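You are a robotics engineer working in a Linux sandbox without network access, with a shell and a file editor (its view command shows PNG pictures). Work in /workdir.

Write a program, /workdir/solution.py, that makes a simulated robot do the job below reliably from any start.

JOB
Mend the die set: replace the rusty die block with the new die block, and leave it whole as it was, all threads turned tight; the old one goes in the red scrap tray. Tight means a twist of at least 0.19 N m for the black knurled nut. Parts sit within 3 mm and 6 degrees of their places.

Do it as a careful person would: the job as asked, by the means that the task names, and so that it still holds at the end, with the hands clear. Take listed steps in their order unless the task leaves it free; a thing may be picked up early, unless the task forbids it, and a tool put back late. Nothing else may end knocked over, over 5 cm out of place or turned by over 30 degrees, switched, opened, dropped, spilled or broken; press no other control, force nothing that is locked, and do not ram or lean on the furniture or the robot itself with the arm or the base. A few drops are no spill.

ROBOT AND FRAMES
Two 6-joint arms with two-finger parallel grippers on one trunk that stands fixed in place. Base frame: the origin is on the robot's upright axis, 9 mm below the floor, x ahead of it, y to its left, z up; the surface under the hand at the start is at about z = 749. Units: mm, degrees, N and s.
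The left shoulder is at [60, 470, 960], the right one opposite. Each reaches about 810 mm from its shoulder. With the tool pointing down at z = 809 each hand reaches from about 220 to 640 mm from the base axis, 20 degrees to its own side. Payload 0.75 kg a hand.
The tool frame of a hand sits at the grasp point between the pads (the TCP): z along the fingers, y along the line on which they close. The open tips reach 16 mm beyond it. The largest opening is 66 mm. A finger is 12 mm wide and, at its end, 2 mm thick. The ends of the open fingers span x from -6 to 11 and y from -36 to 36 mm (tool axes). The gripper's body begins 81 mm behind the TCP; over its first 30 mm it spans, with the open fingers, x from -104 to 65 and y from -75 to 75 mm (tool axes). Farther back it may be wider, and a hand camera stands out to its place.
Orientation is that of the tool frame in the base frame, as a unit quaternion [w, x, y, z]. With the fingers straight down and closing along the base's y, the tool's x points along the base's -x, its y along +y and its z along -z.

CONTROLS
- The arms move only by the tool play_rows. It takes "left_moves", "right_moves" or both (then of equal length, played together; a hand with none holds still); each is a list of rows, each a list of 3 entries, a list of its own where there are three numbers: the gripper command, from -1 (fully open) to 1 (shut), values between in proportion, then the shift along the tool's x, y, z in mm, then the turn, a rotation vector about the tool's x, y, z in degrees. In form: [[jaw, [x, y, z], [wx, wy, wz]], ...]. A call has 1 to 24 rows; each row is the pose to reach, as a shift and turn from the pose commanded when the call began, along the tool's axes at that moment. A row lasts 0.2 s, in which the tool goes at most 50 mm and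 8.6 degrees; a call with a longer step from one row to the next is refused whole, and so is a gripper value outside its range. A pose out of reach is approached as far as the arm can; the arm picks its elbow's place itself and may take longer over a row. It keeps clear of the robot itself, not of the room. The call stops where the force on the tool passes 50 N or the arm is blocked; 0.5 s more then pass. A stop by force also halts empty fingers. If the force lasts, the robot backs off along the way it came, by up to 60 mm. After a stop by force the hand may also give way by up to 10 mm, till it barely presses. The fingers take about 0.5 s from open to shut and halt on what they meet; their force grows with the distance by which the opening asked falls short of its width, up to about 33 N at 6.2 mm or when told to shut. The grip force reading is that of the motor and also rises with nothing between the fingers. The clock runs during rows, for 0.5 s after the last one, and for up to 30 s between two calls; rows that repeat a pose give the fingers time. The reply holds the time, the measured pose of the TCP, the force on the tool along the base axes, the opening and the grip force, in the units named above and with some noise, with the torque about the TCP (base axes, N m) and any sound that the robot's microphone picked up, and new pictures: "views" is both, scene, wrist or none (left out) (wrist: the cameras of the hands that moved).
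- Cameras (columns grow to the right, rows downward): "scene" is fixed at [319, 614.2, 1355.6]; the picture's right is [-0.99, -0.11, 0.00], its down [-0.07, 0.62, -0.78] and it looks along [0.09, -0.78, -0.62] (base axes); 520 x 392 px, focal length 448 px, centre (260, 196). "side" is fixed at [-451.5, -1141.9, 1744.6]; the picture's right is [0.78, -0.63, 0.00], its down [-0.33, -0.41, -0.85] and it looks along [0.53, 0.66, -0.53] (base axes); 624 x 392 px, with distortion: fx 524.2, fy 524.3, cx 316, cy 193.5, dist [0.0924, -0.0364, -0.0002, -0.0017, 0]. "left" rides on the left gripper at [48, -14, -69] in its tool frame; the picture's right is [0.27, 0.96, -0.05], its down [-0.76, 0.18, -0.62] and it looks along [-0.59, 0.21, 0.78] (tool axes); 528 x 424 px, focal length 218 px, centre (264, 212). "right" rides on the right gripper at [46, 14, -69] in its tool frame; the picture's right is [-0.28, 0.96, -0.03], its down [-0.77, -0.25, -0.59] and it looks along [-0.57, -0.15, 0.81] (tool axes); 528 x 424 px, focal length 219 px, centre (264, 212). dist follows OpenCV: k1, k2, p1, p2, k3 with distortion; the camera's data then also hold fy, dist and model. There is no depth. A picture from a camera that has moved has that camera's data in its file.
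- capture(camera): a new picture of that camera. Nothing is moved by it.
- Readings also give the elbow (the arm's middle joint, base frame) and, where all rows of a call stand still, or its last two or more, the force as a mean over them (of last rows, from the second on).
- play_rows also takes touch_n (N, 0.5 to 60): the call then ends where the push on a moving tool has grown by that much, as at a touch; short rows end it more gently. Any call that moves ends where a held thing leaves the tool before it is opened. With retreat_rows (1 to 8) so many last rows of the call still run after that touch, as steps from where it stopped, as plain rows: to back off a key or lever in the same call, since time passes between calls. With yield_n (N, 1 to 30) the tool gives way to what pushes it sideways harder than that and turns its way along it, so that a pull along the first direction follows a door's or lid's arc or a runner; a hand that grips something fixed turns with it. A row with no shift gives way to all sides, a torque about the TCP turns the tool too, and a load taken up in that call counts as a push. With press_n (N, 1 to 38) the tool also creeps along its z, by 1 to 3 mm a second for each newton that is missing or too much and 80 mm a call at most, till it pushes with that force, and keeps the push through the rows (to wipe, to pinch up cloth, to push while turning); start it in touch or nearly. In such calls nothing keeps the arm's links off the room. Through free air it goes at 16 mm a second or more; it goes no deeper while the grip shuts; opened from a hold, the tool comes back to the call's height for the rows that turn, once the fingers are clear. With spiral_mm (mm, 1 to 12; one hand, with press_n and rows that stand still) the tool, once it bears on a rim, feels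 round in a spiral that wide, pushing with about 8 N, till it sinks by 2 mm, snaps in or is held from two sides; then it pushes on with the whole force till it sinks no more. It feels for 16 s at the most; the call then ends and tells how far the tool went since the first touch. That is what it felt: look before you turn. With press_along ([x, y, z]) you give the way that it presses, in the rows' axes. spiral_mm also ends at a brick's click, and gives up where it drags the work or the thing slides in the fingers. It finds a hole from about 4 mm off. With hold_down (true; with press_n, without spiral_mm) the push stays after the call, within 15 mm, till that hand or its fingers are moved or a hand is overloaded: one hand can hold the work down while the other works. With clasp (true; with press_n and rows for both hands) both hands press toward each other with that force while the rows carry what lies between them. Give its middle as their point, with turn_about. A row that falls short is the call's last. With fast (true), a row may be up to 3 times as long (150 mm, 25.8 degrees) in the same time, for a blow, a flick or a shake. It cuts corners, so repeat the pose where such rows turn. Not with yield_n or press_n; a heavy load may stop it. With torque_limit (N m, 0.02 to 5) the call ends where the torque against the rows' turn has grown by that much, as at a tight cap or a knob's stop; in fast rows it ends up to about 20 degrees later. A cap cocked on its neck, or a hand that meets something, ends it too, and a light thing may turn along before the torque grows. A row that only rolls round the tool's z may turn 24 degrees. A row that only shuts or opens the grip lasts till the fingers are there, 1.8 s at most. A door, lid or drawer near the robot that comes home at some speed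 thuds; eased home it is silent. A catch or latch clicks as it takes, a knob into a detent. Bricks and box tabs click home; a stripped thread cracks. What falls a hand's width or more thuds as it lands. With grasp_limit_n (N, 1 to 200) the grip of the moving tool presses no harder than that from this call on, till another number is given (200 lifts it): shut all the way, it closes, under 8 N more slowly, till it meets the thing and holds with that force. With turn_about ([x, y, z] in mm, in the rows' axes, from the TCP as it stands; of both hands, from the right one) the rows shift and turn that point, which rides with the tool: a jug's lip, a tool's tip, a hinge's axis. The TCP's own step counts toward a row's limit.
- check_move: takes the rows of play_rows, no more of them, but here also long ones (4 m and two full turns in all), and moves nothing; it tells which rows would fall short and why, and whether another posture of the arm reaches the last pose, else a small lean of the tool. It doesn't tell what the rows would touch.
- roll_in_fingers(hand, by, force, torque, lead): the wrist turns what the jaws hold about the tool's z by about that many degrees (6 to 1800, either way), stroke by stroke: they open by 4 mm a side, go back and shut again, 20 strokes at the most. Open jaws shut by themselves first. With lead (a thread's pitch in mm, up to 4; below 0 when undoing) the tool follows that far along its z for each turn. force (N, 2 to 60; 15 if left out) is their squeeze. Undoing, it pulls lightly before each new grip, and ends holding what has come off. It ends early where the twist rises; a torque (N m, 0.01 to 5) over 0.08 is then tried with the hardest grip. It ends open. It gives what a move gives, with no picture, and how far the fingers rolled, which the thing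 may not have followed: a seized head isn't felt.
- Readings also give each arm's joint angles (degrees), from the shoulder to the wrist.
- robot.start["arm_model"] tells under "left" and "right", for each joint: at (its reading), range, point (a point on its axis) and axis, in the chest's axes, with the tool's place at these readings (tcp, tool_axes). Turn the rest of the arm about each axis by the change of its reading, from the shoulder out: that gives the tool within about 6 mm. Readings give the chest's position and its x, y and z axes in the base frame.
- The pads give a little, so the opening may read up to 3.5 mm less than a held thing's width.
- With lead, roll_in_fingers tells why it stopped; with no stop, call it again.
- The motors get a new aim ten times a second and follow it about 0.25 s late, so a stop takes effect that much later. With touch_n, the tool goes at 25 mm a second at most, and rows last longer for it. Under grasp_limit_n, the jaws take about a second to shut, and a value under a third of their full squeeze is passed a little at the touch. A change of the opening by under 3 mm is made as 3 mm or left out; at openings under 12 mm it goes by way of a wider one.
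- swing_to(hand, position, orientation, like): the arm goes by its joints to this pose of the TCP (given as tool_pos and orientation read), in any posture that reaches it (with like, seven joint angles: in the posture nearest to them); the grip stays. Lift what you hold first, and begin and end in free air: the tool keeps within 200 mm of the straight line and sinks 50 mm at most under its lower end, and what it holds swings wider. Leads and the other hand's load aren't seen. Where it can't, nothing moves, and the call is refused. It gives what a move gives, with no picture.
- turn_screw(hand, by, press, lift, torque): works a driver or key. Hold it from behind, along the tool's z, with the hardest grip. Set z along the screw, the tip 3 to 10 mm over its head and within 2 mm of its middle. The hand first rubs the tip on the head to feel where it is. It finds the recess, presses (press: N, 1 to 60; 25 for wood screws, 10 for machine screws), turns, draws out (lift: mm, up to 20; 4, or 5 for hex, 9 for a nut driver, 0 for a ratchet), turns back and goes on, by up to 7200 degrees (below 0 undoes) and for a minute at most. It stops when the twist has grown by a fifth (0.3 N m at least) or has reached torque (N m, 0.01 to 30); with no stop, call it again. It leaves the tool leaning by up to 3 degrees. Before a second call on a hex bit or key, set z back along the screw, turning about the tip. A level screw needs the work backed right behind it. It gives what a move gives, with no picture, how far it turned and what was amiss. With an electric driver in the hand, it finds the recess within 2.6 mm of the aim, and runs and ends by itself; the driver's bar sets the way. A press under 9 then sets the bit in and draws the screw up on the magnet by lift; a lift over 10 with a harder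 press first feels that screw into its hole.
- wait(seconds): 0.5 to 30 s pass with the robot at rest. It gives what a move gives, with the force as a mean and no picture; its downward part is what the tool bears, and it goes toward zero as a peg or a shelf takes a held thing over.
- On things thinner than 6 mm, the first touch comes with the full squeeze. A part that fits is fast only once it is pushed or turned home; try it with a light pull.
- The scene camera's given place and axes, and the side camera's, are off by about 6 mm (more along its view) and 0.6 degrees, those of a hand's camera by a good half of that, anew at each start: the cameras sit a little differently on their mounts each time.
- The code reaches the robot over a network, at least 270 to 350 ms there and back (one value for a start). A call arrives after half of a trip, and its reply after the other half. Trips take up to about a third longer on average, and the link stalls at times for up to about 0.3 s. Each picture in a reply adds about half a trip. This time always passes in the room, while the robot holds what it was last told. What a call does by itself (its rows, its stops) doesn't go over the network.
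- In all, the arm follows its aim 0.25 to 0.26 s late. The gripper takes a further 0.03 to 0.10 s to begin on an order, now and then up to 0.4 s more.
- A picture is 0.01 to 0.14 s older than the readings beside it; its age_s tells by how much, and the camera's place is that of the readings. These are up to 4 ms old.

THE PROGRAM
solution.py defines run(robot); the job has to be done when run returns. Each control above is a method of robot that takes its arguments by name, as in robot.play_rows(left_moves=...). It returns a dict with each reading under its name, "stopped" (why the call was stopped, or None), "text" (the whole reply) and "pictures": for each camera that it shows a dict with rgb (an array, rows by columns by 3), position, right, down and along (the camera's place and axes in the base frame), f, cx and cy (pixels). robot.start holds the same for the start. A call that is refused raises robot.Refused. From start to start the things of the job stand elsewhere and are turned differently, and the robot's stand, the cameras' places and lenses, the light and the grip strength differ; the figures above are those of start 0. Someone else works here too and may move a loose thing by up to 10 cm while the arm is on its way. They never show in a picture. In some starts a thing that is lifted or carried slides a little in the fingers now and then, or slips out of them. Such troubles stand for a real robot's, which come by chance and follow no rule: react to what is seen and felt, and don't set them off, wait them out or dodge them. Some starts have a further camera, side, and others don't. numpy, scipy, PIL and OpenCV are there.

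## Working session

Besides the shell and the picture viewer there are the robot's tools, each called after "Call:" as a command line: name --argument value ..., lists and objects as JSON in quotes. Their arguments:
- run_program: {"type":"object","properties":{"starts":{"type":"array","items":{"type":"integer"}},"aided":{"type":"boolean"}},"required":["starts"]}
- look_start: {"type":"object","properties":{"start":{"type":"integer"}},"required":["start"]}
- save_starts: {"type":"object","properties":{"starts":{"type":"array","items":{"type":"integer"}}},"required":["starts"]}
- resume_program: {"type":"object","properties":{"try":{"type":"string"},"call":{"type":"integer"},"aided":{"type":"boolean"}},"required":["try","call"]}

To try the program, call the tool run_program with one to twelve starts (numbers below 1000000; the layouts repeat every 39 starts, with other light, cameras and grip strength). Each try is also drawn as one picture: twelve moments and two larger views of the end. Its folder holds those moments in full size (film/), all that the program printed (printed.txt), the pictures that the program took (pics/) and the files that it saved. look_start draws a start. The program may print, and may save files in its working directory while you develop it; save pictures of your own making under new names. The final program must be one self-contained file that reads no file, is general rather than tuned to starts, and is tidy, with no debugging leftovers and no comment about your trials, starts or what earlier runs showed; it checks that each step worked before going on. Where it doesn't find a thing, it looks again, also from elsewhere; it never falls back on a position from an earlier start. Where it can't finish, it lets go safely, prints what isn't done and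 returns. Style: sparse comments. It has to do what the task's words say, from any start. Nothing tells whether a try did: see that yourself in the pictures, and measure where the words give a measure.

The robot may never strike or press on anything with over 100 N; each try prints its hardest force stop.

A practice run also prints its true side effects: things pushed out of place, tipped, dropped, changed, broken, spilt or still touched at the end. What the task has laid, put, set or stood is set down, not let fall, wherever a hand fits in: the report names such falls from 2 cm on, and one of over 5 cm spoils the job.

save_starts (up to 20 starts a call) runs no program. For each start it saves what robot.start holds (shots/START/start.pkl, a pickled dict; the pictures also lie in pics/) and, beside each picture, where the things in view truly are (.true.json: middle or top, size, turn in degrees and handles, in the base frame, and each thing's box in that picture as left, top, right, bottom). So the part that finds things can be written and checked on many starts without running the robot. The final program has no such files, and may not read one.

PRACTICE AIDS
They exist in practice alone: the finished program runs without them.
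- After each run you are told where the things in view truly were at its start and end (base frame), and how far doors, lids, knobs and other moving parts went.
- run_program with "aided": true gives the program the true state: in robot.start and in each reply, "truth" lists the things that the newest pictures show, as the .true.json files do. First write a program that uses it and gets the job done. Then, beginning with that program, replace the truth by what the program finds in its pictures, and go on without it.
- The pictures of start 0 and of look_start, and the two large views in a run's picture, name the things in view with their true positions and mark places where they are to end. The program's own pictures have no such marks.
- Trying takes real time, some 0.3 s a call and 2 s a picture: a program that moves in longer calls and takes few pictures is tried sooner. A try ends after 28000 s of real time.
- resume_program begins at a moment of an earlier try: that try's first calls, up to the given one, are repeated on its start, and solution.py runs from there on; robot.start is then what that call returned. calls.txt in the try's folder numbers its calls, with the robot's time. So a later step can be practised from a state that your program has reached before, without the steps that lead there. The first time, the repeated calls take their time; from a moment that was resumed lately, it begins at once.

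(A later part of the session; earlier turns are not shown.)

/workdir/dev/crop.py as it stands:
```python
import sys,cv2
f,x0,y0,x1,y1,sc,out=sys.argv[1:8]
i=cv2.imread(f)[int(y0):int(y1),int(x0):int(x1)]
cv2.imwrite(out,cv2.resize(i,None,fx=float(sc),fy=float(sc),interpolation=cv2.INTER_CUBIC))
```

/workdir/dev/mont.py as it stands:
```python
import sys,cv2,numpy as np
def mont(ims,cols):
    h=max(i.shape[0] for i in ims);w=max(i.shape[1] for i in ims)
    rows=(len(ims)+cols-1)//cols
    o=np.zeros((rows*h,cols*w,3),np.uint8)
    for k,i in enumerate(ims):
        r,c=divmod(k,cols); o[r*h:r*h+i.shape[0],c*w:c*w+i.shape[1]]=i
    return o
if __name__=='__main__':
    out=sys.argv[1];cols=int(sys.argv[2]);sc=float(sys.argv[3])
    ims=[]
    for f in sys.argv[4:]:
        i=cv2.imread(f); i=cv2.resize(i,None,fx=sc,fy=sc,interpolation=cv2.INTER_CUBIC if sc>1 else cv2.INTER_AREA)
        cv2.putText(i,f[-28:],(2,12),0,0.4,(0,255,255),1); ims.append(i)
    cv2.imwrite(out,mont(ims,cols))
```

View /tmp/a.png

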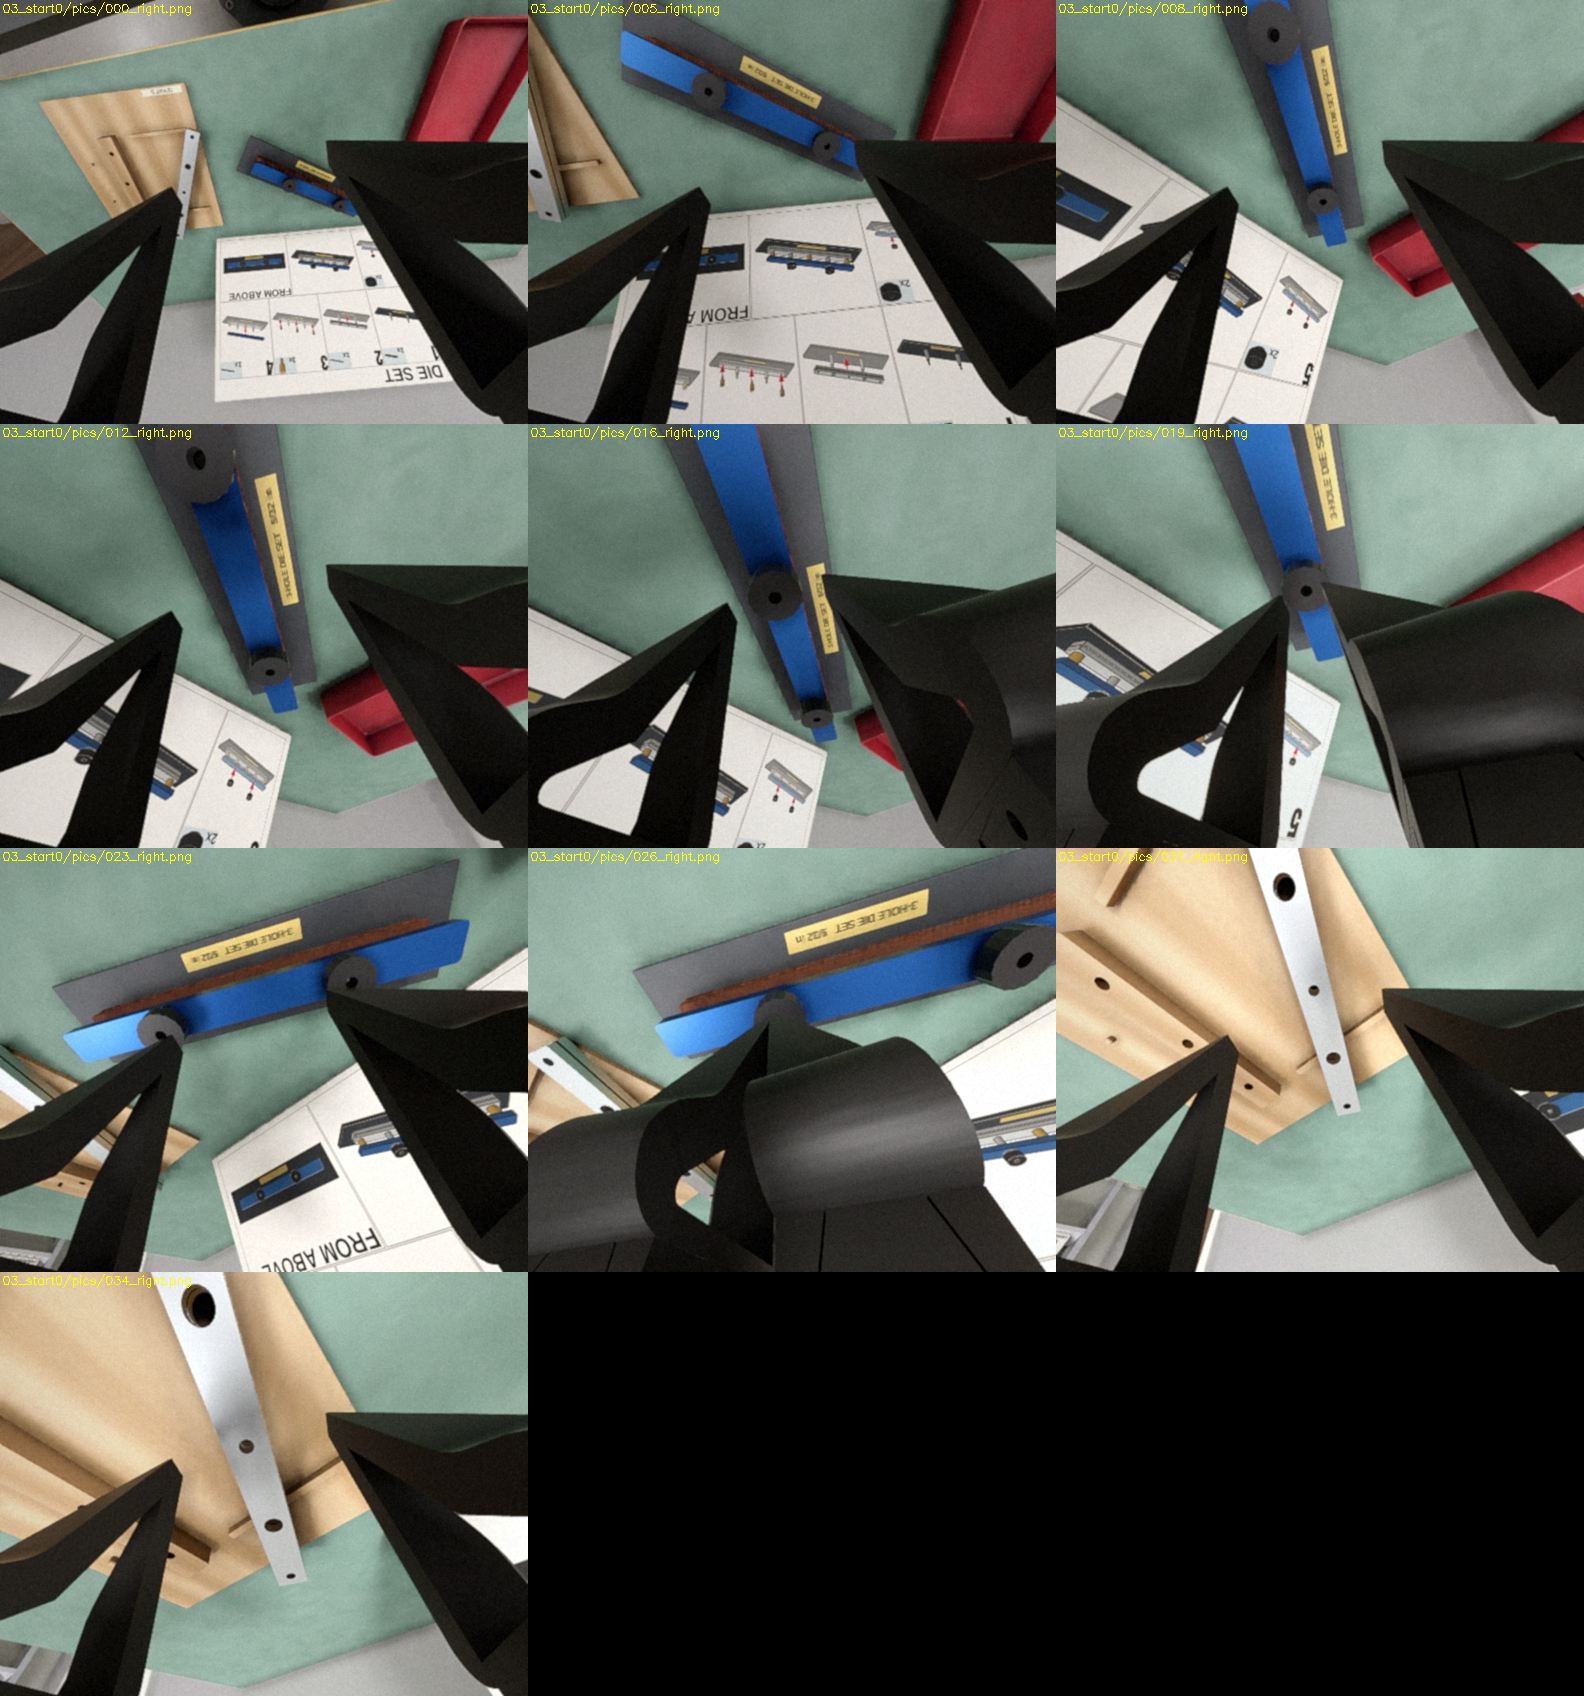

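```bash
cd /workdir; cat > dev/common.py <<'E'
import json,glob,pickle,numpy as np
def truth(s):
    th={}
    for f in sorted(glob.glob(f'/workdir/shots/{s}/pics/*.true.json')):
        for t in json.load(open(f))['things']:
            if 'centre' in t: th[(t['name'],tuple(t['centre']))]=t
    o={}
    for (n,c),t in th.items(): o.setdefault(n,[]).append(t)
    return o
def start(s): return pickle.load(open(f'/workdir/shots/{s}/start.pkl','rb'))
E
cat > /tmp/r.py <<'E'
import sys; sys.path.insert(0,'/workdir/dev')
from common import *
for s in range(40):
    d=start(s);T=truth(s)
    sh={h:np.array(d['arm_model'][h]['point'][1])+d['chest position'] for h in('right','left')}
    P=np.array(d['arm_model']['right']['point']); L=[np.linalg.norm(P[3]-P[1]),np.linalg.norm(P[5]-P[3]),np.linalg.norm(P[5]-d['arm_model']['right']['tcp'])]
    b=T['rusty die block'][0];c=np.array(b['centre']);y=np.radians(b['yaw']);ax=np.array([np.cos(y),np.sin(y),0]);k=b['size'][0]/234
    f=lambda p,h:int(np.linalg.norm((p-sh[h])[:2]))
    print(s,sh['right'].round(),np.round(L),'k%.2f'%k,'R',[f(c+a*k*ax,'right') for a in(-107,-53,0,53,107)],'L',[f(c+a*k*ax,'left') for a in(-107,-53,0,53,107)],'new',f(T['new die block'][0]['centre'],'right'),'tray',f(T['red scrap tray'][0]['centre'],'right'),f(T['red scrap tray'][0]['centre'],'left'))
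E
python3 /tmp/r.py
```

```text
0 [  60. -470.  960.] [306. 300. 200.] k1.00 R [660, 606, 554, 502, 449] L [695, 704, 715, 731, 750] new 390 tray 719 501
1 [  60. -470.  960.] [306. 300. 200.] k1.09 R [598, 579, 566, 559, 557] L [532, 591, 648, 706, 765] new 326 tray 802 503
2 [  60. -470.  960.] [306. 300. 200.] k1.09 R [618, 572, 529, 489, 453] L [585, 631, 677, 725, 776] new 446 tray 778 469
3 [  60. -470.  960.] [306. 300. 200.] k0.97 R [585, 590, 599, 612, 630] L [512, 558, 604, 650, 699] new 403 tray 817 479
4 [  60. -470.  960.] [306. 300. 200.] k0.98 R [564, 568, 577, 590, 608] L [583, 633, 682, 732, 783] new 321 tray 745 491
5 [  60. -470.  960.] [306. 300. 200.] k1.06 R [494, 489, 490, 498, 513] L [603, 657, 711, 765, 820] new 319 tray 793 538
6 [  60. -470.  960.] [306. 300. 200.] k1.09 R [686, 638, 594, 552, 512] L [604, 642, 682, 725, 770] new 434 tray 857 446
7 [  60. -470.  960.] [306. 300. 200.] k0.94 R [667, 619, 573, 528, 483] L [603, 626, 652, 680, 711] new 450 tray 854 539
8 [  60. -470.  960.] [306. 300. 200.] k1.02 R [644, 634, 629, 629, 633] L [472, 526, 579, 633, 687] new 424 tray 871 429
9 [  60. -470.  960.] [306. 300. 200.] k1.09 R [623, 591, 564, 542, 525] L [487, 545, 602, 660, 718] new 386 tray 829 486
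10 [  60. -470.  960.] [306. 300. 200.] k0.99 R [749, 706, 666, 627, 589] L [373, 418, 463, 510, 558] new 469 tray 904 347
11 [  60. -470.  960.] [306. 300. 200.] k0.97 R [613, 564, 517, 471, 425] L [789, 767, 748, 731, 718] new 435 tray 803 639
12 [  60. -470.  960.] [306. 300. 200.] k1.03 R [660, 622, 587, 555, 527] L [602, 646, 691, 737, 785] new 453 tray 854 354
13 [  60. -470.  960.] [306. 300. 200.] k0.96 R [553, 516, 481, 450, 422] L [557, 604, 652, 700, 749] new 446 tray 854 492
14 [  60. -470.  960.] [306. 300. 200.] k0.97 R [703, 654, 606, 560, 513] L [482, 514, 548, 584, 624] new 461 tray 847 421
15 [  60. -470.  960.] [306. 300. 200.] k0.97 R [733, 681, 630, 579, 526] L [558, 567, 580, 597, 618] new 435 tray 898 380
16 [  60. -470.  960.] [306. 300. 200.] k0.95 R [571, 559, 552, 549, 550] L [526, 577, 627, 677, 727] new 374 tray 800 411
17 [  60. -470.  960.] [306. 300. 200.] k0.95 R [672, 629, 588, 549, 511] L [571, 605, 640, 678, 718] new 426 tray 870 442
18 [  60. -470.  960.] [306. 300. 200.] k1.06 R [657, 602, 549, 497, 444] L [506, 540, 577, 618, 661] new 364 tray 856 534
19 [  60. -470.  960.] [306. 300. 200.] k0.97 R [572, 522, 472, 423, 374] L [677, 698, 721, 747, 776] new 282 tray 789 458
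20 [  60. -470.  960.] [306. 300. 200.] k0.97 R [596, 547, 499, 452, 406] L [449, 493, 538, 583, 631] new 506 tray 826 406
21 [  60. -470.  960.] [306. 300. 200.] k0.93 R [742, 692, 643, 594, 544] L [601, 595, 595, 598, 605] new 485 tray 909 436
22 [  60. -470.  960.] [306. 300. 200.] k0.95 R [506, 499, 496, 499, 506] L [603, 652, 702, 751, 801] new 426 tray 829 483
23 [  60. -470.  960.] [306. 300. 200.] k0.96 R [655, 613, 572, 533, 496] L [477, 520, 564, 609, 656] new 532 tray 975 501
24 [  60. -470.  960.] [306. 300. 200.] k0.96 R [665, 616, 569, 522, 475] L [567, 592, 621, 652, 687] new 479 tray 861 525
25 [  60. -470.  960.] [306. 300. 200.] k0.93 R [603, 554, 505, 456, 407] L [694, 705, 720, 737, 758] new 316 tray 791 495
26 [  60. -470.  960.] [306. 300. 200.] k0.96 R [542, 522, 507, 496, 491] L [600, 652, 703, 754, 805] new 377 tray 823 514
27 [  60. -470.  960.] [306. 300. 200.] k1.04 R [616, 564, 513, 463, 413] L [582, 614, 649, 686, 726] new 534 tray 748 540
28 [  60. -470.  960.] [306. 300. 200.] k1.00 R [631, 605, 582, 564, 550] L [538, 590, 642, 694, 747] new 367 tray 795 418
29 [  60. -470.  960.] [306. 300. 200.] k0.96 R [618, 568, 519, 471, 422] L [645, 666, 689, 715, 745] new 354 tray 804 476
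30 [  60. -470.  960.] [306. 300. 200.] k0.95 R [610, 609, 613, 621, 633] L [502, 550, 597, 645, 695] new 529 tray 767 463
31 [  60. -470.  960.] [306. 300. 200.] k1.00 R [702, 650, 598, 546, 494] L [629, 640, 655, 674, 697] new 450 tray 818 396
32 [  60. -470.  960.] [306. 300. 200.] k1.00 R [585, 531, 479, 426, 373] L [760, 767, 778, 792, 809] new 270 tray 816 608
33 [  60. -470.  960.] [306. 300. 200.] k1.04 R [618, 601, 589, 582, 580] L [568, 624, 679, 734, 790] new 385 tray 807 447
34 [  60. -470.  960.] [306. 300. 200.] k1.01 R [603, 569, 538, 512, 489] L [607, 655, 703, 752, 803] new 407 tray 812 540
35 [  60. -470.  960.] [306. 300. 200.] k0.98 R [634, 582, 531, 479, 428] L [653, 666, 682, 702, 725] new 488 tray 797 512
36 [  60. -470.  960.] [306. 300. 200.] k0.94 R [644, 594, 544, 494, 443] L [503, 524, 549, 576, 607] new 453 tray 866 393
37 [  60. -470.  960.] [306. 300. 200.] k1.08 R [637, 614, 596, 583, 576] L [581, 638, 694, 750, 807] new 417 tray 765 481
38 [  60. -470.  960.] [306. 300. 200.] k1.05 R [587, 553, 524, 499, 479] L [532, 588, 642, 696, 752] new 477 tray 931 628
39 [  60. -470.  960.] [306. 300. 200.] k1.00 R [660, 606, 554, 502, 449] L [695, 703, 715, 731, 750] new 390 tray 718 501
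```

```bash
cd /workdir
cat > dev/kin.py <<'E'
import numpy as np, pickle
from scipy.spatial.transform import Rotation as Rot
def Rz(a): a=np.radians(a);c,s=np.cos(a),np.sin(a); return np.array([[c,-s,0],[s,c,0],[0,0,1]])
def Ry(a): a=np.radians(a);c,s=np.cos(a),np.sin(a); return np.array([[c,0,s],[0,1,0],[-s,0,c]])
SG={'right':1,'left':-1}
def pose(r,h):
    q=r[h+'_orientation']
    return np.array(r[h+'_tool_pos']),Rot.from_quat([q[1],q[2],q[3],q[0]]).as_matrix()
def joints(r,h): return np.delete(np.array(r[h+'_joint angles']),2)
def down(yaw): return Rz(yaw)@np.diag([-1.,1,-1])
def fk(q,h):
    s=SG[h]; A=Rz(s*q[0])@Ry(q[1]); B=A@Ry(q[2]); C=B@Rz(s*q[3])@Ry(q[4])@Rz(s*q[5])
    return np.array([60,-470*s,960])+A@[60,0,300]+300*B[:,2]+199.8*C[:,2],C
def ik(p,R,h,q):
    q=np.array(q,float)
    def e(q):
        a,B=fk(q,h); return np.r_[a-p,3*Rot.from_matrix(B@R.T).as_rotvec(degrees=True)]
    for _ in range(30):
        e0=e(q); J=np.array([(e(q+1e-3*v)-e0)/1e-3 for v in np.eye(6)]).T
        d=np.linalg.lstsq(J,-e0,rcond=None)[0]; q+=d/max(1,np.abs(d).max()/15)
        if np.abs(d).max()<1e-4: break
    return q
class Arm:
    def __init__(s,robot,h):
        s.robot=robot;s.h=h;s.r=robot.start;s.p,s.R=pose(s.r,h);s.jaw=-1;s.log=[];s.q=ik(s.p,s.R,h,joints(s.r,h))
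    def rows(s,poses,**kw):
        rows=[[s.jaw,list(s.R.T@(p-s.p)),list(Rot.from_matrix(s.R.T@R).as_rotvec(degrees=True))] for p,R in poses]
        s.r=s.robot.play_rows(**{s.h+'_moves':rows},**kw); s.p,s.R=poses[-1]; s.q=ik(s.p,s.R,s.h,s.q)
        s.log.append((s.q.copy(),s.r)); return s.r
    def go(s,p,R=None,step=40,hold=0,**kw):
        R=s.R if R is None else R; p=np.array(p,float)
        w=Rot.from_matrix(s.R.T@R).as_rotvec(degrees=True)
        n=int(max(np.linalg.norm(p-s.p)/step,np.linalg.norm(w)/8))+1
        return s.rows([(s.p+(p-s.p)*t,s.R@Rot.from_rotvec(w*t,degrees=True).as_matrix()) for t in list(np.arange(1,n+1)/n)+[1]*hold],**kw)
    def meas(s): return ik(*pose(s.r,s.h),s.h,joints(s.r,s.h))
E
cat > solution.py <<'E'
import sys; sys.path.insert(0,'/workdir/dev')
from kin import *
def run(robot):
    a=Arm(robot,'right')
    print(robot.check_move(right_moves=[[-1,[-400,0,0],[0,0,0]]]))
    print(a.q,joints(a.r,'right'))
    a.go([420,-150,900],down(0))
    q0=a.q.copy()
    for j in range(6):
        st=0.5
        seq=[1,2,3,4,5,4,3,2,1,0,-1,-2,-3,-4,-5,-4,-3,-2,-1,0]
        for k in seq:
            q=q0.copy();q[j]+=k*st
            a.rows([fk(q,'right')])
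    for i in range(3):
        a.r=robot.wait(seconds=5); a.log.append((a.q.copy(),a.r))
    r=robot.swing_to(hand='right',position=[400,-200,950],orientation=[0,0,1,0]); print(r['text'])
    pickle.dump(a.log,open('log.pkl','wb'))
E
```

```text
(no output)
```

Call:
run_program --starts '[0]'

```text
start 0: the program ran to its end; ended at 146 s after 126 calls; force stops 0; side effects: none; picture: runs/004_start0/film.png
truly, at the start (base frame, mm): die set sole middle [481.0, -109.0, 777.0], turned -129.0 degrees; new die block middle [430.0, -345.0, 768.0], turned 148.0 degrees; punch pin middle [414.0, -192.0, 775.0], turned -129.0 degrees; blue retainer middle [481.0, -109.0, 795.0], turned -129.0 degrees; black knurled nut middle [515.0, -67.0, 808.0], turned 139.0 degrees; black knurled nut middle [448.0, -150.0, 808.0], turned -82.0 degrees; rusty die block middle [481.0, -109.0, 767.0], turned -129.0 degrees; red scrap tray top [439.0, 141.0, 753.0], turned -103.0 degrees; red scrap tray middle [439.0, 141.0, 767.0], turned -103.0 degrees; spares board middle [387.0, -402.0, 760.0], turned -98.0 degrees
truly, at the end (base frame, mm): die set sole middle [481.0, -109.0, 777.0], turned -129.0 degrees; new die block middle [430.0, -345.0, 768.0], turned 148.0 degrees; punch pin middle [414.0, -192.0, 775.0], turned -129.0 degrees; blue retainer middle [481.0, -109.0, 795.0], turned -129.0 degrees; black knurled nut middle [515.0, -67.0, 808.0], turned 139.0 degrees; black knurled nut middle [448.0, -150.0, 808.0], turned -82.0 degrees; rusty die block middle [481.0, -109.0, 767.0], turned -129.0 degrees; red scrap tray top [439.0, 141.0, 753.0], turned -103.0 degrees; spares board middle [387.0, -402.0, 760.0], turned -98.0 degrees;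 die set leaflet middle [704.0, -147.0, 882.0], turned -100.0 degrees; red scrap tray middle [439.0, 141.0, 767.0], turned -103.0 degrees
{'stopped': None, 'text': 'right hand would fall short: row 1 (row 1: the arm is stretched; short by 219.0 mm and 0.0 degrees; no clear posture reaches the last pose from here)', 'right hand would fall short': 'row 1 (row 1: the arm is stretched; short by 219.0 mm and 0.0 degrees; no clear posture reaches the last pose from here)', 'pictures': {}}
[ 4.97860001e+01  4.54674356e+00  8.19407989e+01 -9.33272519e-02
  9.43335119e+01  4.98942064e+01] [49.8  4.7 81.8  0.  94.4 49.8]
time: 145.7
left_tool_pos: [284.9, 53.6, 1060.1]
left_orientation: [-0.004, 0.0, 1.0, 0.007]
left_ft_force: [-5.9, 10.5, -7.2]
left_moment: [-0.22, -0.1, 0.02]
left_finger_gap: 65.9
left_finger_force: 0.1
left_joint angles: [61.6, 25.1, 0.0, 54.7, 0.1, 101.2, 61.5]
left_elbow: [146.0, 311.1, 1206.1]
right_tool_pos: [400.3, -197.4, 933.6]
right_orientation: [-0.01, 0.001, 1.0, -0.009]
right_ft_force: [10.9, 9.9, -0.9]
right_moment: [0.2, -0.17, -0.07]
right_finger_gap: 65.9
right_finger_force: 0.0
right_joint angles: [38.7, 19.3, 0.0, 88.2, 0.0, 74.1, 38.7]
right_elbow: [181.0, -373.1, 1223.9]
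chest position: [-0.1, -0.1, 960.1]
chest axes: [[1.0, 0.0, 0.0], [0.0, 1.0, 0.0], [0.0, 0.0, 1.0]]
```

```bash
cd /workdir; python3 -c "import matplotlib; print(matplotlib.__version__)"; cat > /tmp/r.py <<'E'
import sys; sys.path.insert(0,'/workdir/dev')
from kin import *
np.set_printoptions(precision=2,suppress=True,linewidth=200)
L=pickle.load(open('runs/004_start0/log.pkl','rb'))
q0=L[0][0];print(q0)
M=np.array([ik(*pose(r,'right'),'right',joints(r,'right')) for q,r in L]);J=np.array([joints(r,'right') for q,r in L]);C=np.array([q for q,r in L])
print('ik-read',(M-J).mean(0),(M-J).std(0))
print('fk err',np.array([fk(joints(r,'right'),'right')[0]-pose(r,'right')[0] for q,r in L]).mean(0))
for j in range(6):
    s=slice(1+20*j,21+20*j)
    print(j,'cmd',C[s,j]-q0[j]);print('  mea',M[s,j]-q0[j])
    print('  others',(M[s]-C[s])[[0,4,14,19]].ravel())
for i in range(21,41): print(C[i,1]-q0[1],L[i][1]['right_ft_force'],L[i][1]['right_moment'],end=' | ')
print(M[-4:]-q0,[r['right_ft_force'] for q,r in L[-4:]])
E
python3 /tmp/r.py
```

```text
[41.63 28.75 79.59  0.   71.67 41.63]
ik-read [ 0.01 -0.14  0.13 -0.03 -0.07  0.07] [0.03 0.05 0.07 0.05 0.07 0.05]
fk err [ 0.22  0.21 -0.48]
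0 cmd [ 0.5  1.   1.5  2.   2.5  2.   1.5  1.   0.5 -0.  -0.5 -1.  -1.5 -2.  -2.5 -2.  -1.5 -1.  -0.5  0. ]
  mea [ 0.36  0.8   1.34  1.77  2.29  2.16  1.71  1.12  0.72  0.14 -0.41 -0.93 -1.35 -1.6  -2.35 -2.27 -1.7  -1.14 -0.77 -0.33]
  others [-0.14 -0.51  0.37  0.06  0.56 -0.12 -0.21 -0.28  0.03  0.08  0.33 -0.03  0.15 -0.2   0.05  0.2  -0.17 -0.24 -0.33 -0.17  0.03  0.16  0.31 -0.15]
1 cmd [ 0.5  1.   1.5  2.   2.5  2.   1.5  1.   0.5 -0.  -0.5 -1.  -1.5 -2.  -2.5 -2.  -1.5 -1.  -0.5 -0. ]
  mea [-0.19  0.56  1.02  1.33  1.68  2.09  2.08  2.1   2.07  1.83  1.25  0.89  0.04 -0.2  -0.61 -0.64 -0.6  -0.64 -0.7  -0.7 ]
  others [-0.31 -0.69  0.14  0.18 -0.1  -0.25 -0.13 -0.82  0.16  0.07 -0.22 -0.03 -0.08  1.89  0.09  0.18  0.37 -0.25 -0.07 -0.7   0.16  0.04 -0.11 -0.2 ]
2 cmd [ 0.5  1.   1.5  2.   2.5  2.   1.5  1.   0.5  0.  -0.5 -1.  -1.5 -2.  -2.5 -2.  -1.5 -1.  -0.5  0. ]
  mea [ 0.19  0.74  1.25  1.89  1.99  2.31  2.09  1.72  1.    0.64  0.04 -0.23 -1.12 -1.33 -2.06 -2.09 -1.92 -1.47 -0.78 -0.43]
  others [-0.09 -0.46 -0.31  0.02 -0.06 -0.21 -0.1  -0.39 -0.51  0.07  0.03 -0.23 -0.12 -0.33  0.44  0.24  0.04 -0.42 -0.09 -0.35 -0.43  0.13  0.06 -0.36]
3 cmd [ 0.5  1.   1.5  2.   2.5  2.   1.5  1.   0.5  0.  -0.5 -1.  -1.5 -2.  -2.5 -2.  -1.5 -1.  -0.5  0. ]
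  mea [ 0.47  0.89  1.31  1.99  2.75  2.34  1.74  1.22  0.79  0.19 -0.32 -0.75 -1.26 -1.86 -2.37 -1.86 -1.51 -0.75 -0.75  0.1 ]
  others [-0.13 -0.32 -0.48 -0.03  0.1  -0.16 -0.12 -0.24 -0.37  0.25  0.29 -0.27 -0.11 -0.3   0.06  0.13 -0.06 -0.05 -0.17 -0.33  0.1   0.1  -0.   -0.2 ]
4 cmd [ 0.5  1.   1.5  2.   2.5  2.   1.5  1.   0.5  0.  -0.5 -1.  -1.5 -2.  -2.5 -2.  -1.5 -1.  -0.5  0. ]
  mea [ 0.11  0.61  1.38  2.13  2.13  2.09  1.8   0.93  0.94  0.7   0.02 -0.89 -1.14 -1.98 -1.9  -1.79 -1.82 -1.15 -1.07 -0.49]
  others [-0.19 -0.29  0.03  0.18 -0.39 -0.25 -0.17 -0.31  0.06  0.13 -0.37 -0.21 -0.16 -0.18 -0.02  0.31  0.6  -0.27 -0.09 -0.26  0.18 -0.05 -0.49 -0.08]
5 cmd [ 0.5  1.   1.5  2.   2.5  2.   1.5  1.   0.5  0.  -0.5 -1.  -1.5 -2.  -2.5 -2.  -1.5 -1.  -0.5  0. ]
  mea [ 0.21  0.38  1.18  1.53  1.82  1.82  1.48  1.01  0.44 -0.12 -0.65 -0.96 -1.23 -2.09 -2.43 -2.53 -1.88 -1.56 -1.14 -0.61]
  others [-0.12 -0.21  0.09  0.03 -0.37 -0.29 -0.12 -0.21  0.09  0.02 -0.37 -0.68 -0.12 -0.2   0.    0.06  0.45  0.07 -0.13 -0.24  0.08  0.08  0.24 -0.61]
0.49999999999926814 [-1.5, -1.5, 1.9] [-0.03, -0.05, 0.02] | 0.9999999999992575 [-3.6, -3.8, 1.4] [0.13, -0.07, 0.0] | 1.4999999999992752 [-5.5, -5.0, 1.3] [0.2, -0.18, -0.01] | 1.9999999999992646 [-3.1, -4.3, 1.6] [0.17, -0.12, -0.02] | 2.499999999999254 [0.1, -1.1, 4.1] [-0.18, 0.22, 0.01] | 1.9999999999992717 [-2.5, -2.2, -0.1] [-0.12, 0.26, -0.02] | 1.499999999999261 [-1.5, -1.7, -1.4] [0.02, 0.02, -0.06] | 0.9999999999992717 [-0.3, -1.2, -2.8] [0.02, 0.08, -0.01] | 0.49999999999925393 [6.4, 6.0, -3.4] [-0.05, 0.17, 0.0] | -7.425171588693047e-13 [1.4, 0.9, -6.1] [0.1, -0.21, -0.03] | -0.500000000000739 [2.9, 2.7, -3.5] [-0.06, 0.21, 0.02] | -1.000000000000746 [0.8, 0.6, -5.7] [0.13, -0.25, 0.03] | -1.5000000000007354 [5.3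, 4.3, -3.7] [0.04, 0.02, -0.03] | -2.000000000000732 [-0.6, -0.3, -7.0] [0.17, -0.24, 0.02] | -2.5000000000007425 [-1.8, -1.2, -7.6] [0.24, -0.16, -0.02] | -2.000000000000739 [9.1, 7.4, -1.3] [-0.14, 0.24, -0.04] | -1.5000000000007283 [2.2, 3.8, -1.7] [0.11, -0.1, -0.02] | -1.000000000000746 [2.7, 2.7, 1.4] [-0.12, 0.24, -0.03] | -0.5000000000007425 [1.6, -0.1, 1.3] [0.1, -0.01, 0.0] | -7.354117315117037e-13 [2.6, 2.4, 4.3] [-0.23, 0.18, 0.02] | [[-0.13 -0.24  0.08  0.08  0.24 -0.61]
 [-0.13 -0.24  0.08  0.08  0.24 -0.61]
 [-0.13 -0.24  0.08  0.08  0.24 -0.61]
 [-0.13 -0.24  0.08  0.08  0.24 -0.61]] [[-5.2, -5.1, 0.3], [-4.7, -4.1, -0.3], [-5.0, -4.5, 0.0], [-4.3, -4.5, 0.6]]Traceback (most recent call last):
  File "<string>", line 1, in <module>
    import matplotlib; print(matplotlib.__version__)
    ^^^^^^^^^^^^^^^^^
ModuleNotFoundError: No module named 'matplotlib'
```

```bash
cd /workdir; sed -i 's/A@\[60,0,300\]/A@[59.55,0,300]/' dev/kin.py; cat > /tmp/r.py <<'E'
import sys; sys.path.insert(0,'/workdir/dev')
from kin import *
from mont import mont
import cv2
L=pickle.load(open('runs/003_start0/log.pkl','rb'))
def proj(c,P):
    d=np.array(P)-c['position']; z=d@c['along']
    return np.stack([c['cx']+c['f']*(d@c['right'])/z,c['cy']+c['f']*(d@c['down'])/z],-1)
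ims=[]
for r in L:
    if 'right' not in r['pictures']: continue
    c=r['pictures']['right'];im=c['rgb'][...,::-1].copy()
    p,R=pose(r,'right'); print(np.round(R.T@(c['position']-p),1),np.round(R.T@c['along'],3),c['age_s'])
    for ce,sz,yaw in[([481,-109,759],[281,71],-129),([481,-109,800],[241,22],-129),([430,-345,775.5],[234,22],148)]:
        t=np.linspace(-1,1,60)
        P=np.array([[a*sz[0]/2,b*sz[1]/2,0] for a,b in [(x,y) for x in t for y in(-1,1)]+[(y,x) for x in t[::4] for y in(-1,1)]])@Rz(yaw).T+ce
        for u in proj(c,P): cv2.circle(im,(int(u[0]),int(u[1])),1,(0,255,255),-1)
    ims.append(im[:300])
cv2.imwrite('/tmp/a.png',mont([ims[i] for i in (0,1,3,5,6,9)],3))
E
python3 /tmp/r.py
```

```text
[ 46.9  13.7 -67.9] [-0.574 -0.148  0.805] 0.048
[ 46.9  13.8 -67.6] [-0.575 -0.147  0.805] 0.038
[ 46.7  13.8 -67.8] [-0.573 -0.147  0.806] 0.038
[ 46.9  13.7 -67.7] [-0.574 -0.147  0.806] 0.027
[ 47.1  13.9 -67.7] [-0.574 -0.148  0.806] 0.046
[ 46.9  13.7 -68. ] [-0.574 -0.148  0.805] 0.03
[ 46.6  14.2 -67.9] [-0.576 -0.149  0.804] 0.035
[ 46.7  13.8 -67.7] [-0.576 -0.148  0.804] 0.043
[ 46.9  13.5 -68.1] [-0.576 -0.148  0.804] 0.041
[ 46.7  13.7 -68. ] [-0.574 -0.146  0.806] 0.043
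```

View /tmp/a.png

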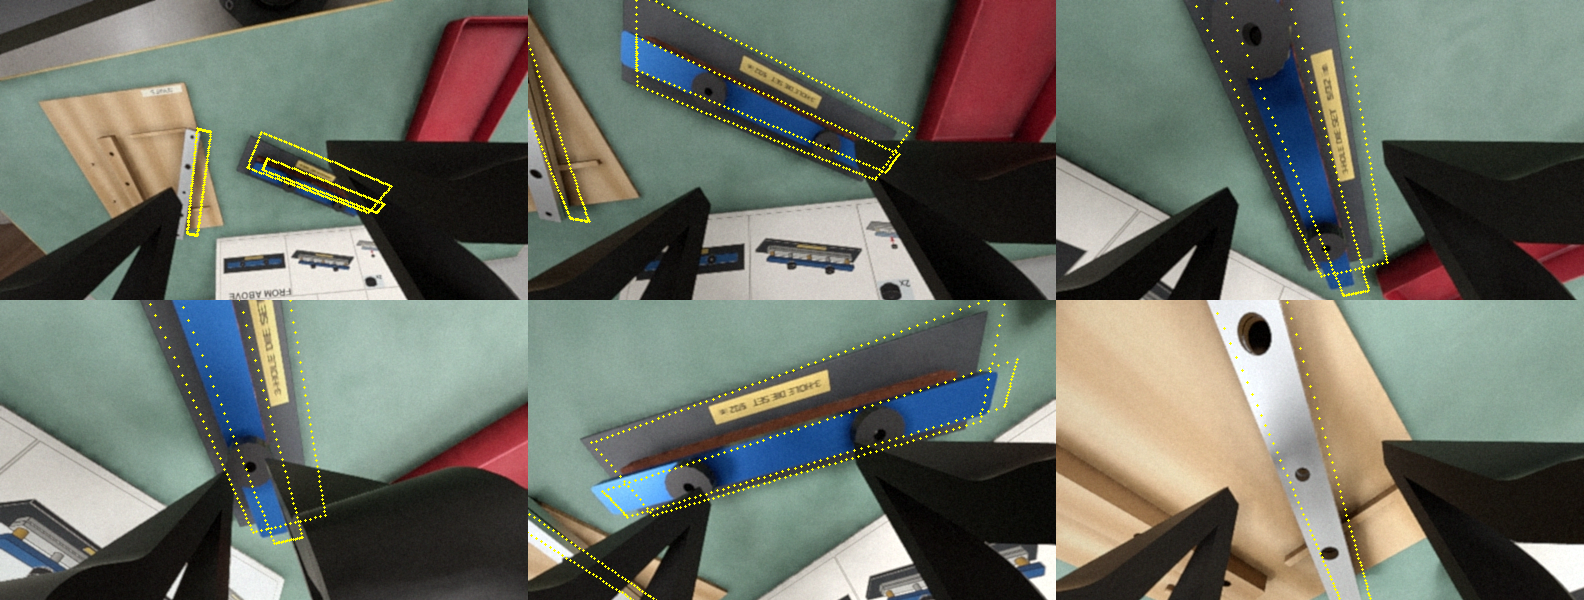

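```bash
cd /workdir; cat > /tmp/r.py <<'E'
import sys; sys.path.insert(0,'/workdir/dev')
from kin import *
from common import *
from mont import mont
import cv2
np.set_printoptions(precision=2,suppress=True,linewidth=200)
for h in('right','left'):
    A=[]
    for s in range(40):
        d=start(s);c=d['pictures'][h];p,R=pose(d,h)
        A.append(np.r_[R.T@(c['position']-p),R.T@c['along'],R.T@c['right'],c['f'],c['cx'],c['cy'],c['rgb'].shape[:2],'dist' in c,d[h+'_finger_gap']])
    A=np.array(A);print(A.mean(0));print(A.std(0));print(A.min(0));print(A.max(0))
print([('dist' in start(s)['pictures']['scene']) for s in range(40)].count(True))
ims=[]
for s in (1,2,4,5,7,9):
    d=start(s)
    for h in('right','left'): ims.append(d['pictures'][h]['rgb'][...,::-1])
cv2.imwrite('/tmp/a.png',cv2.resize(mont(ims,4),None,fx=.8,fy=.8,interpolation=cv2.INTER_AREA))
L=pickle.load(open('runs/003_start0/log.pkl','rb'))
P=[r['pictures']['right']['rgb'] for r in L if 'right' in r['pictures']]
g=lambda i:cv2.resize((255*(i[...,::-1]/255.)**.5).astype(np.uint8)[110:],None,fx=2.5,fy=2.5,interpolation=cv2.INTER_CUBIC)
cv2.imwrite('/tmp/b.png',g(P[8]))
E
python3 /tmp/r.py
```

```text
[ 52.15  12.37 -70.09  -0.58  -0.15   0.8   -0.25   0.97  -0.01 214.52 264.   212.   424.   528.     0.    65.99]
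[ 3.05  3.84  2.1   0.04  0.04  0.03  0.05  0.01  0.05 15.32  0.    0.    0.    0.    0.    0.06]
[ 46.87   5.65 -73.5   -0.65  -0.23   0.75  -0.34   0.94  -0.1  191.2  264.   212.   424.   528.     0.    65.9 ]
[ 58.14  20.43 -66.82  -0.5   -0.07   0.85  -0.16   0.99   0.09 241.4  264.   212.   424.   528.     0.    66.1 ]
[ 51.66 -15.52 -71.13  -0.57   0.15   0.8    0.26   0.96   0.01 216.54 264.   212.   424.   528.     0.    65.99]
[ 3.    3.58  1.81  0.04  0.04  0.03  0.05  0.01  0.05 15.13  0.    0.    0.    0.    0.    0.06]
[ 45.12 -20.49 -74.    -0.64   0.08   0.75   0.16   0.94  -0.1  190.8  264.   212.   424.   528.     0.    65.9 ]
[ 57.68  -8.28 -67.94  -0.51   0.23   0.85   0.34   0.99   0.09 242.4  264.   212.   424.   528.     0.    66.1 ]
0
```

View /tmp/a.png

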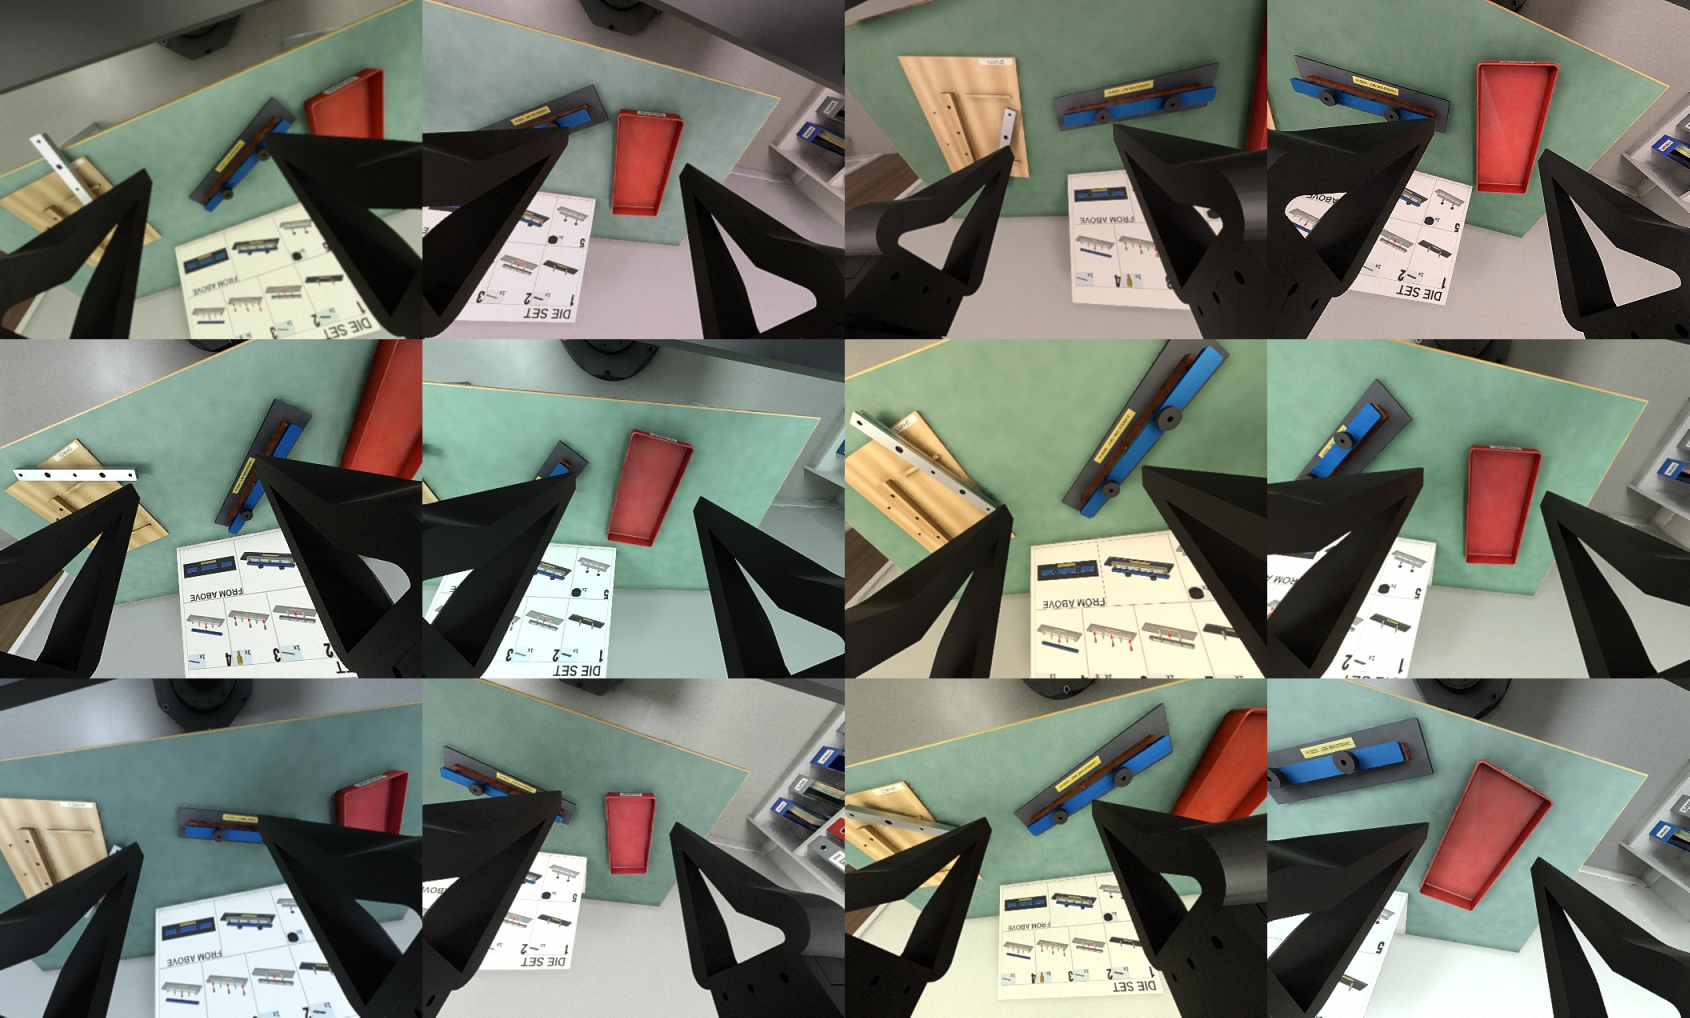

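View /tmp/b.png

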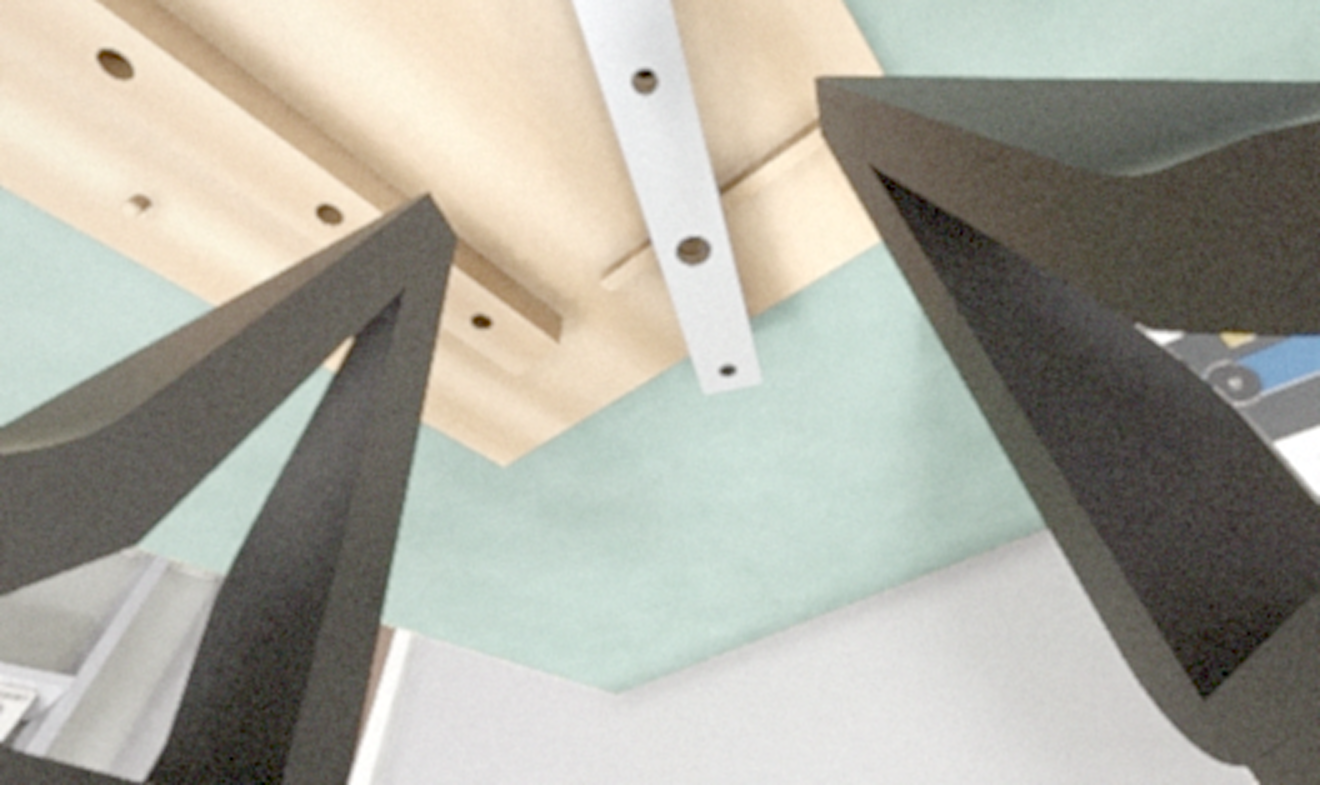

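```bash
cd /workdir; cat > /tmp/r.py <<'E'
import sys; sys.path.insert(0,'/workdir/dev')
from kin import *
from common import *
np.set_printoptions(precision=2,suppress=True,linewidth=200)
L=pickle.load(open('runs/003_start0/log.pkl','rb'))
r=[r for r in L if 'right' in r['pictures']][8]
c=r['pictures']['right'];p,R=pose(r,'right')
cp=R.T@(c['position']-p);cR=R.T@np.array([c['right'],c['down'],c['along']]).T
def ray(u,v): return cR@[(u/2.5-264)/c['f'],(v/2.5+110-212)/c['f'],1]
for a,b in[((429,193),(818,76)),((457,237),(821,127)),((402,293),(871,163))]:
    A=np.array([ray(*a),-ray(*b)]).T; t=np.linalg.lstsq(A,[0,-66,0],rcond=None)[0]
    print(cp+t[0]*ray(*a),cp+t[1]*ray(*b))
y0=(cp+t[0]*ray(*a))[1]
for a in[(429,193),(200,317),(0,425),(457,237),(405,520),(357,785)]:
    d=ray(*a);print(cp+d*(y0-cp[1])/d[1])
for a in[(818,76),(1100,80),(1320,83),(821,127),(1045,530),(1130,665),(1220,762)]:
    d=ray(*a);print(cp+d*(y0+66-cp[1])/d[1])
E
python3 /tmp/r.py
```

```text
[ 12.78 -35.17  13.8 ] [13.22 30.82 13.98]
[  3.01 -35.46  14.3 ] [ 4.3  30.51 14.97]
[  8.4  -34.57  -7.62] [ 9.03 31.42 -7.23]
[ 13.2  -34.57  12.8 ]
[ 26.21 -34.57 -30.85]
[ 30.55 -34.57 -45.34]
[  3.8  -34.57  12.81]
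[ -7.95 -34.57 -32.41]
[-14.   -34.57 -55.27]
[12.04 31.43 16.85]
[ 32.64  31.43 -43.26]
[ 35.74  31.43 -52.28]
[ 1.99 31.43 19.46]
[ -4.63  31.43 -46.49]
[ -3.85  31.43 -55.86]
[  0.32  31.43 -61.41]
```

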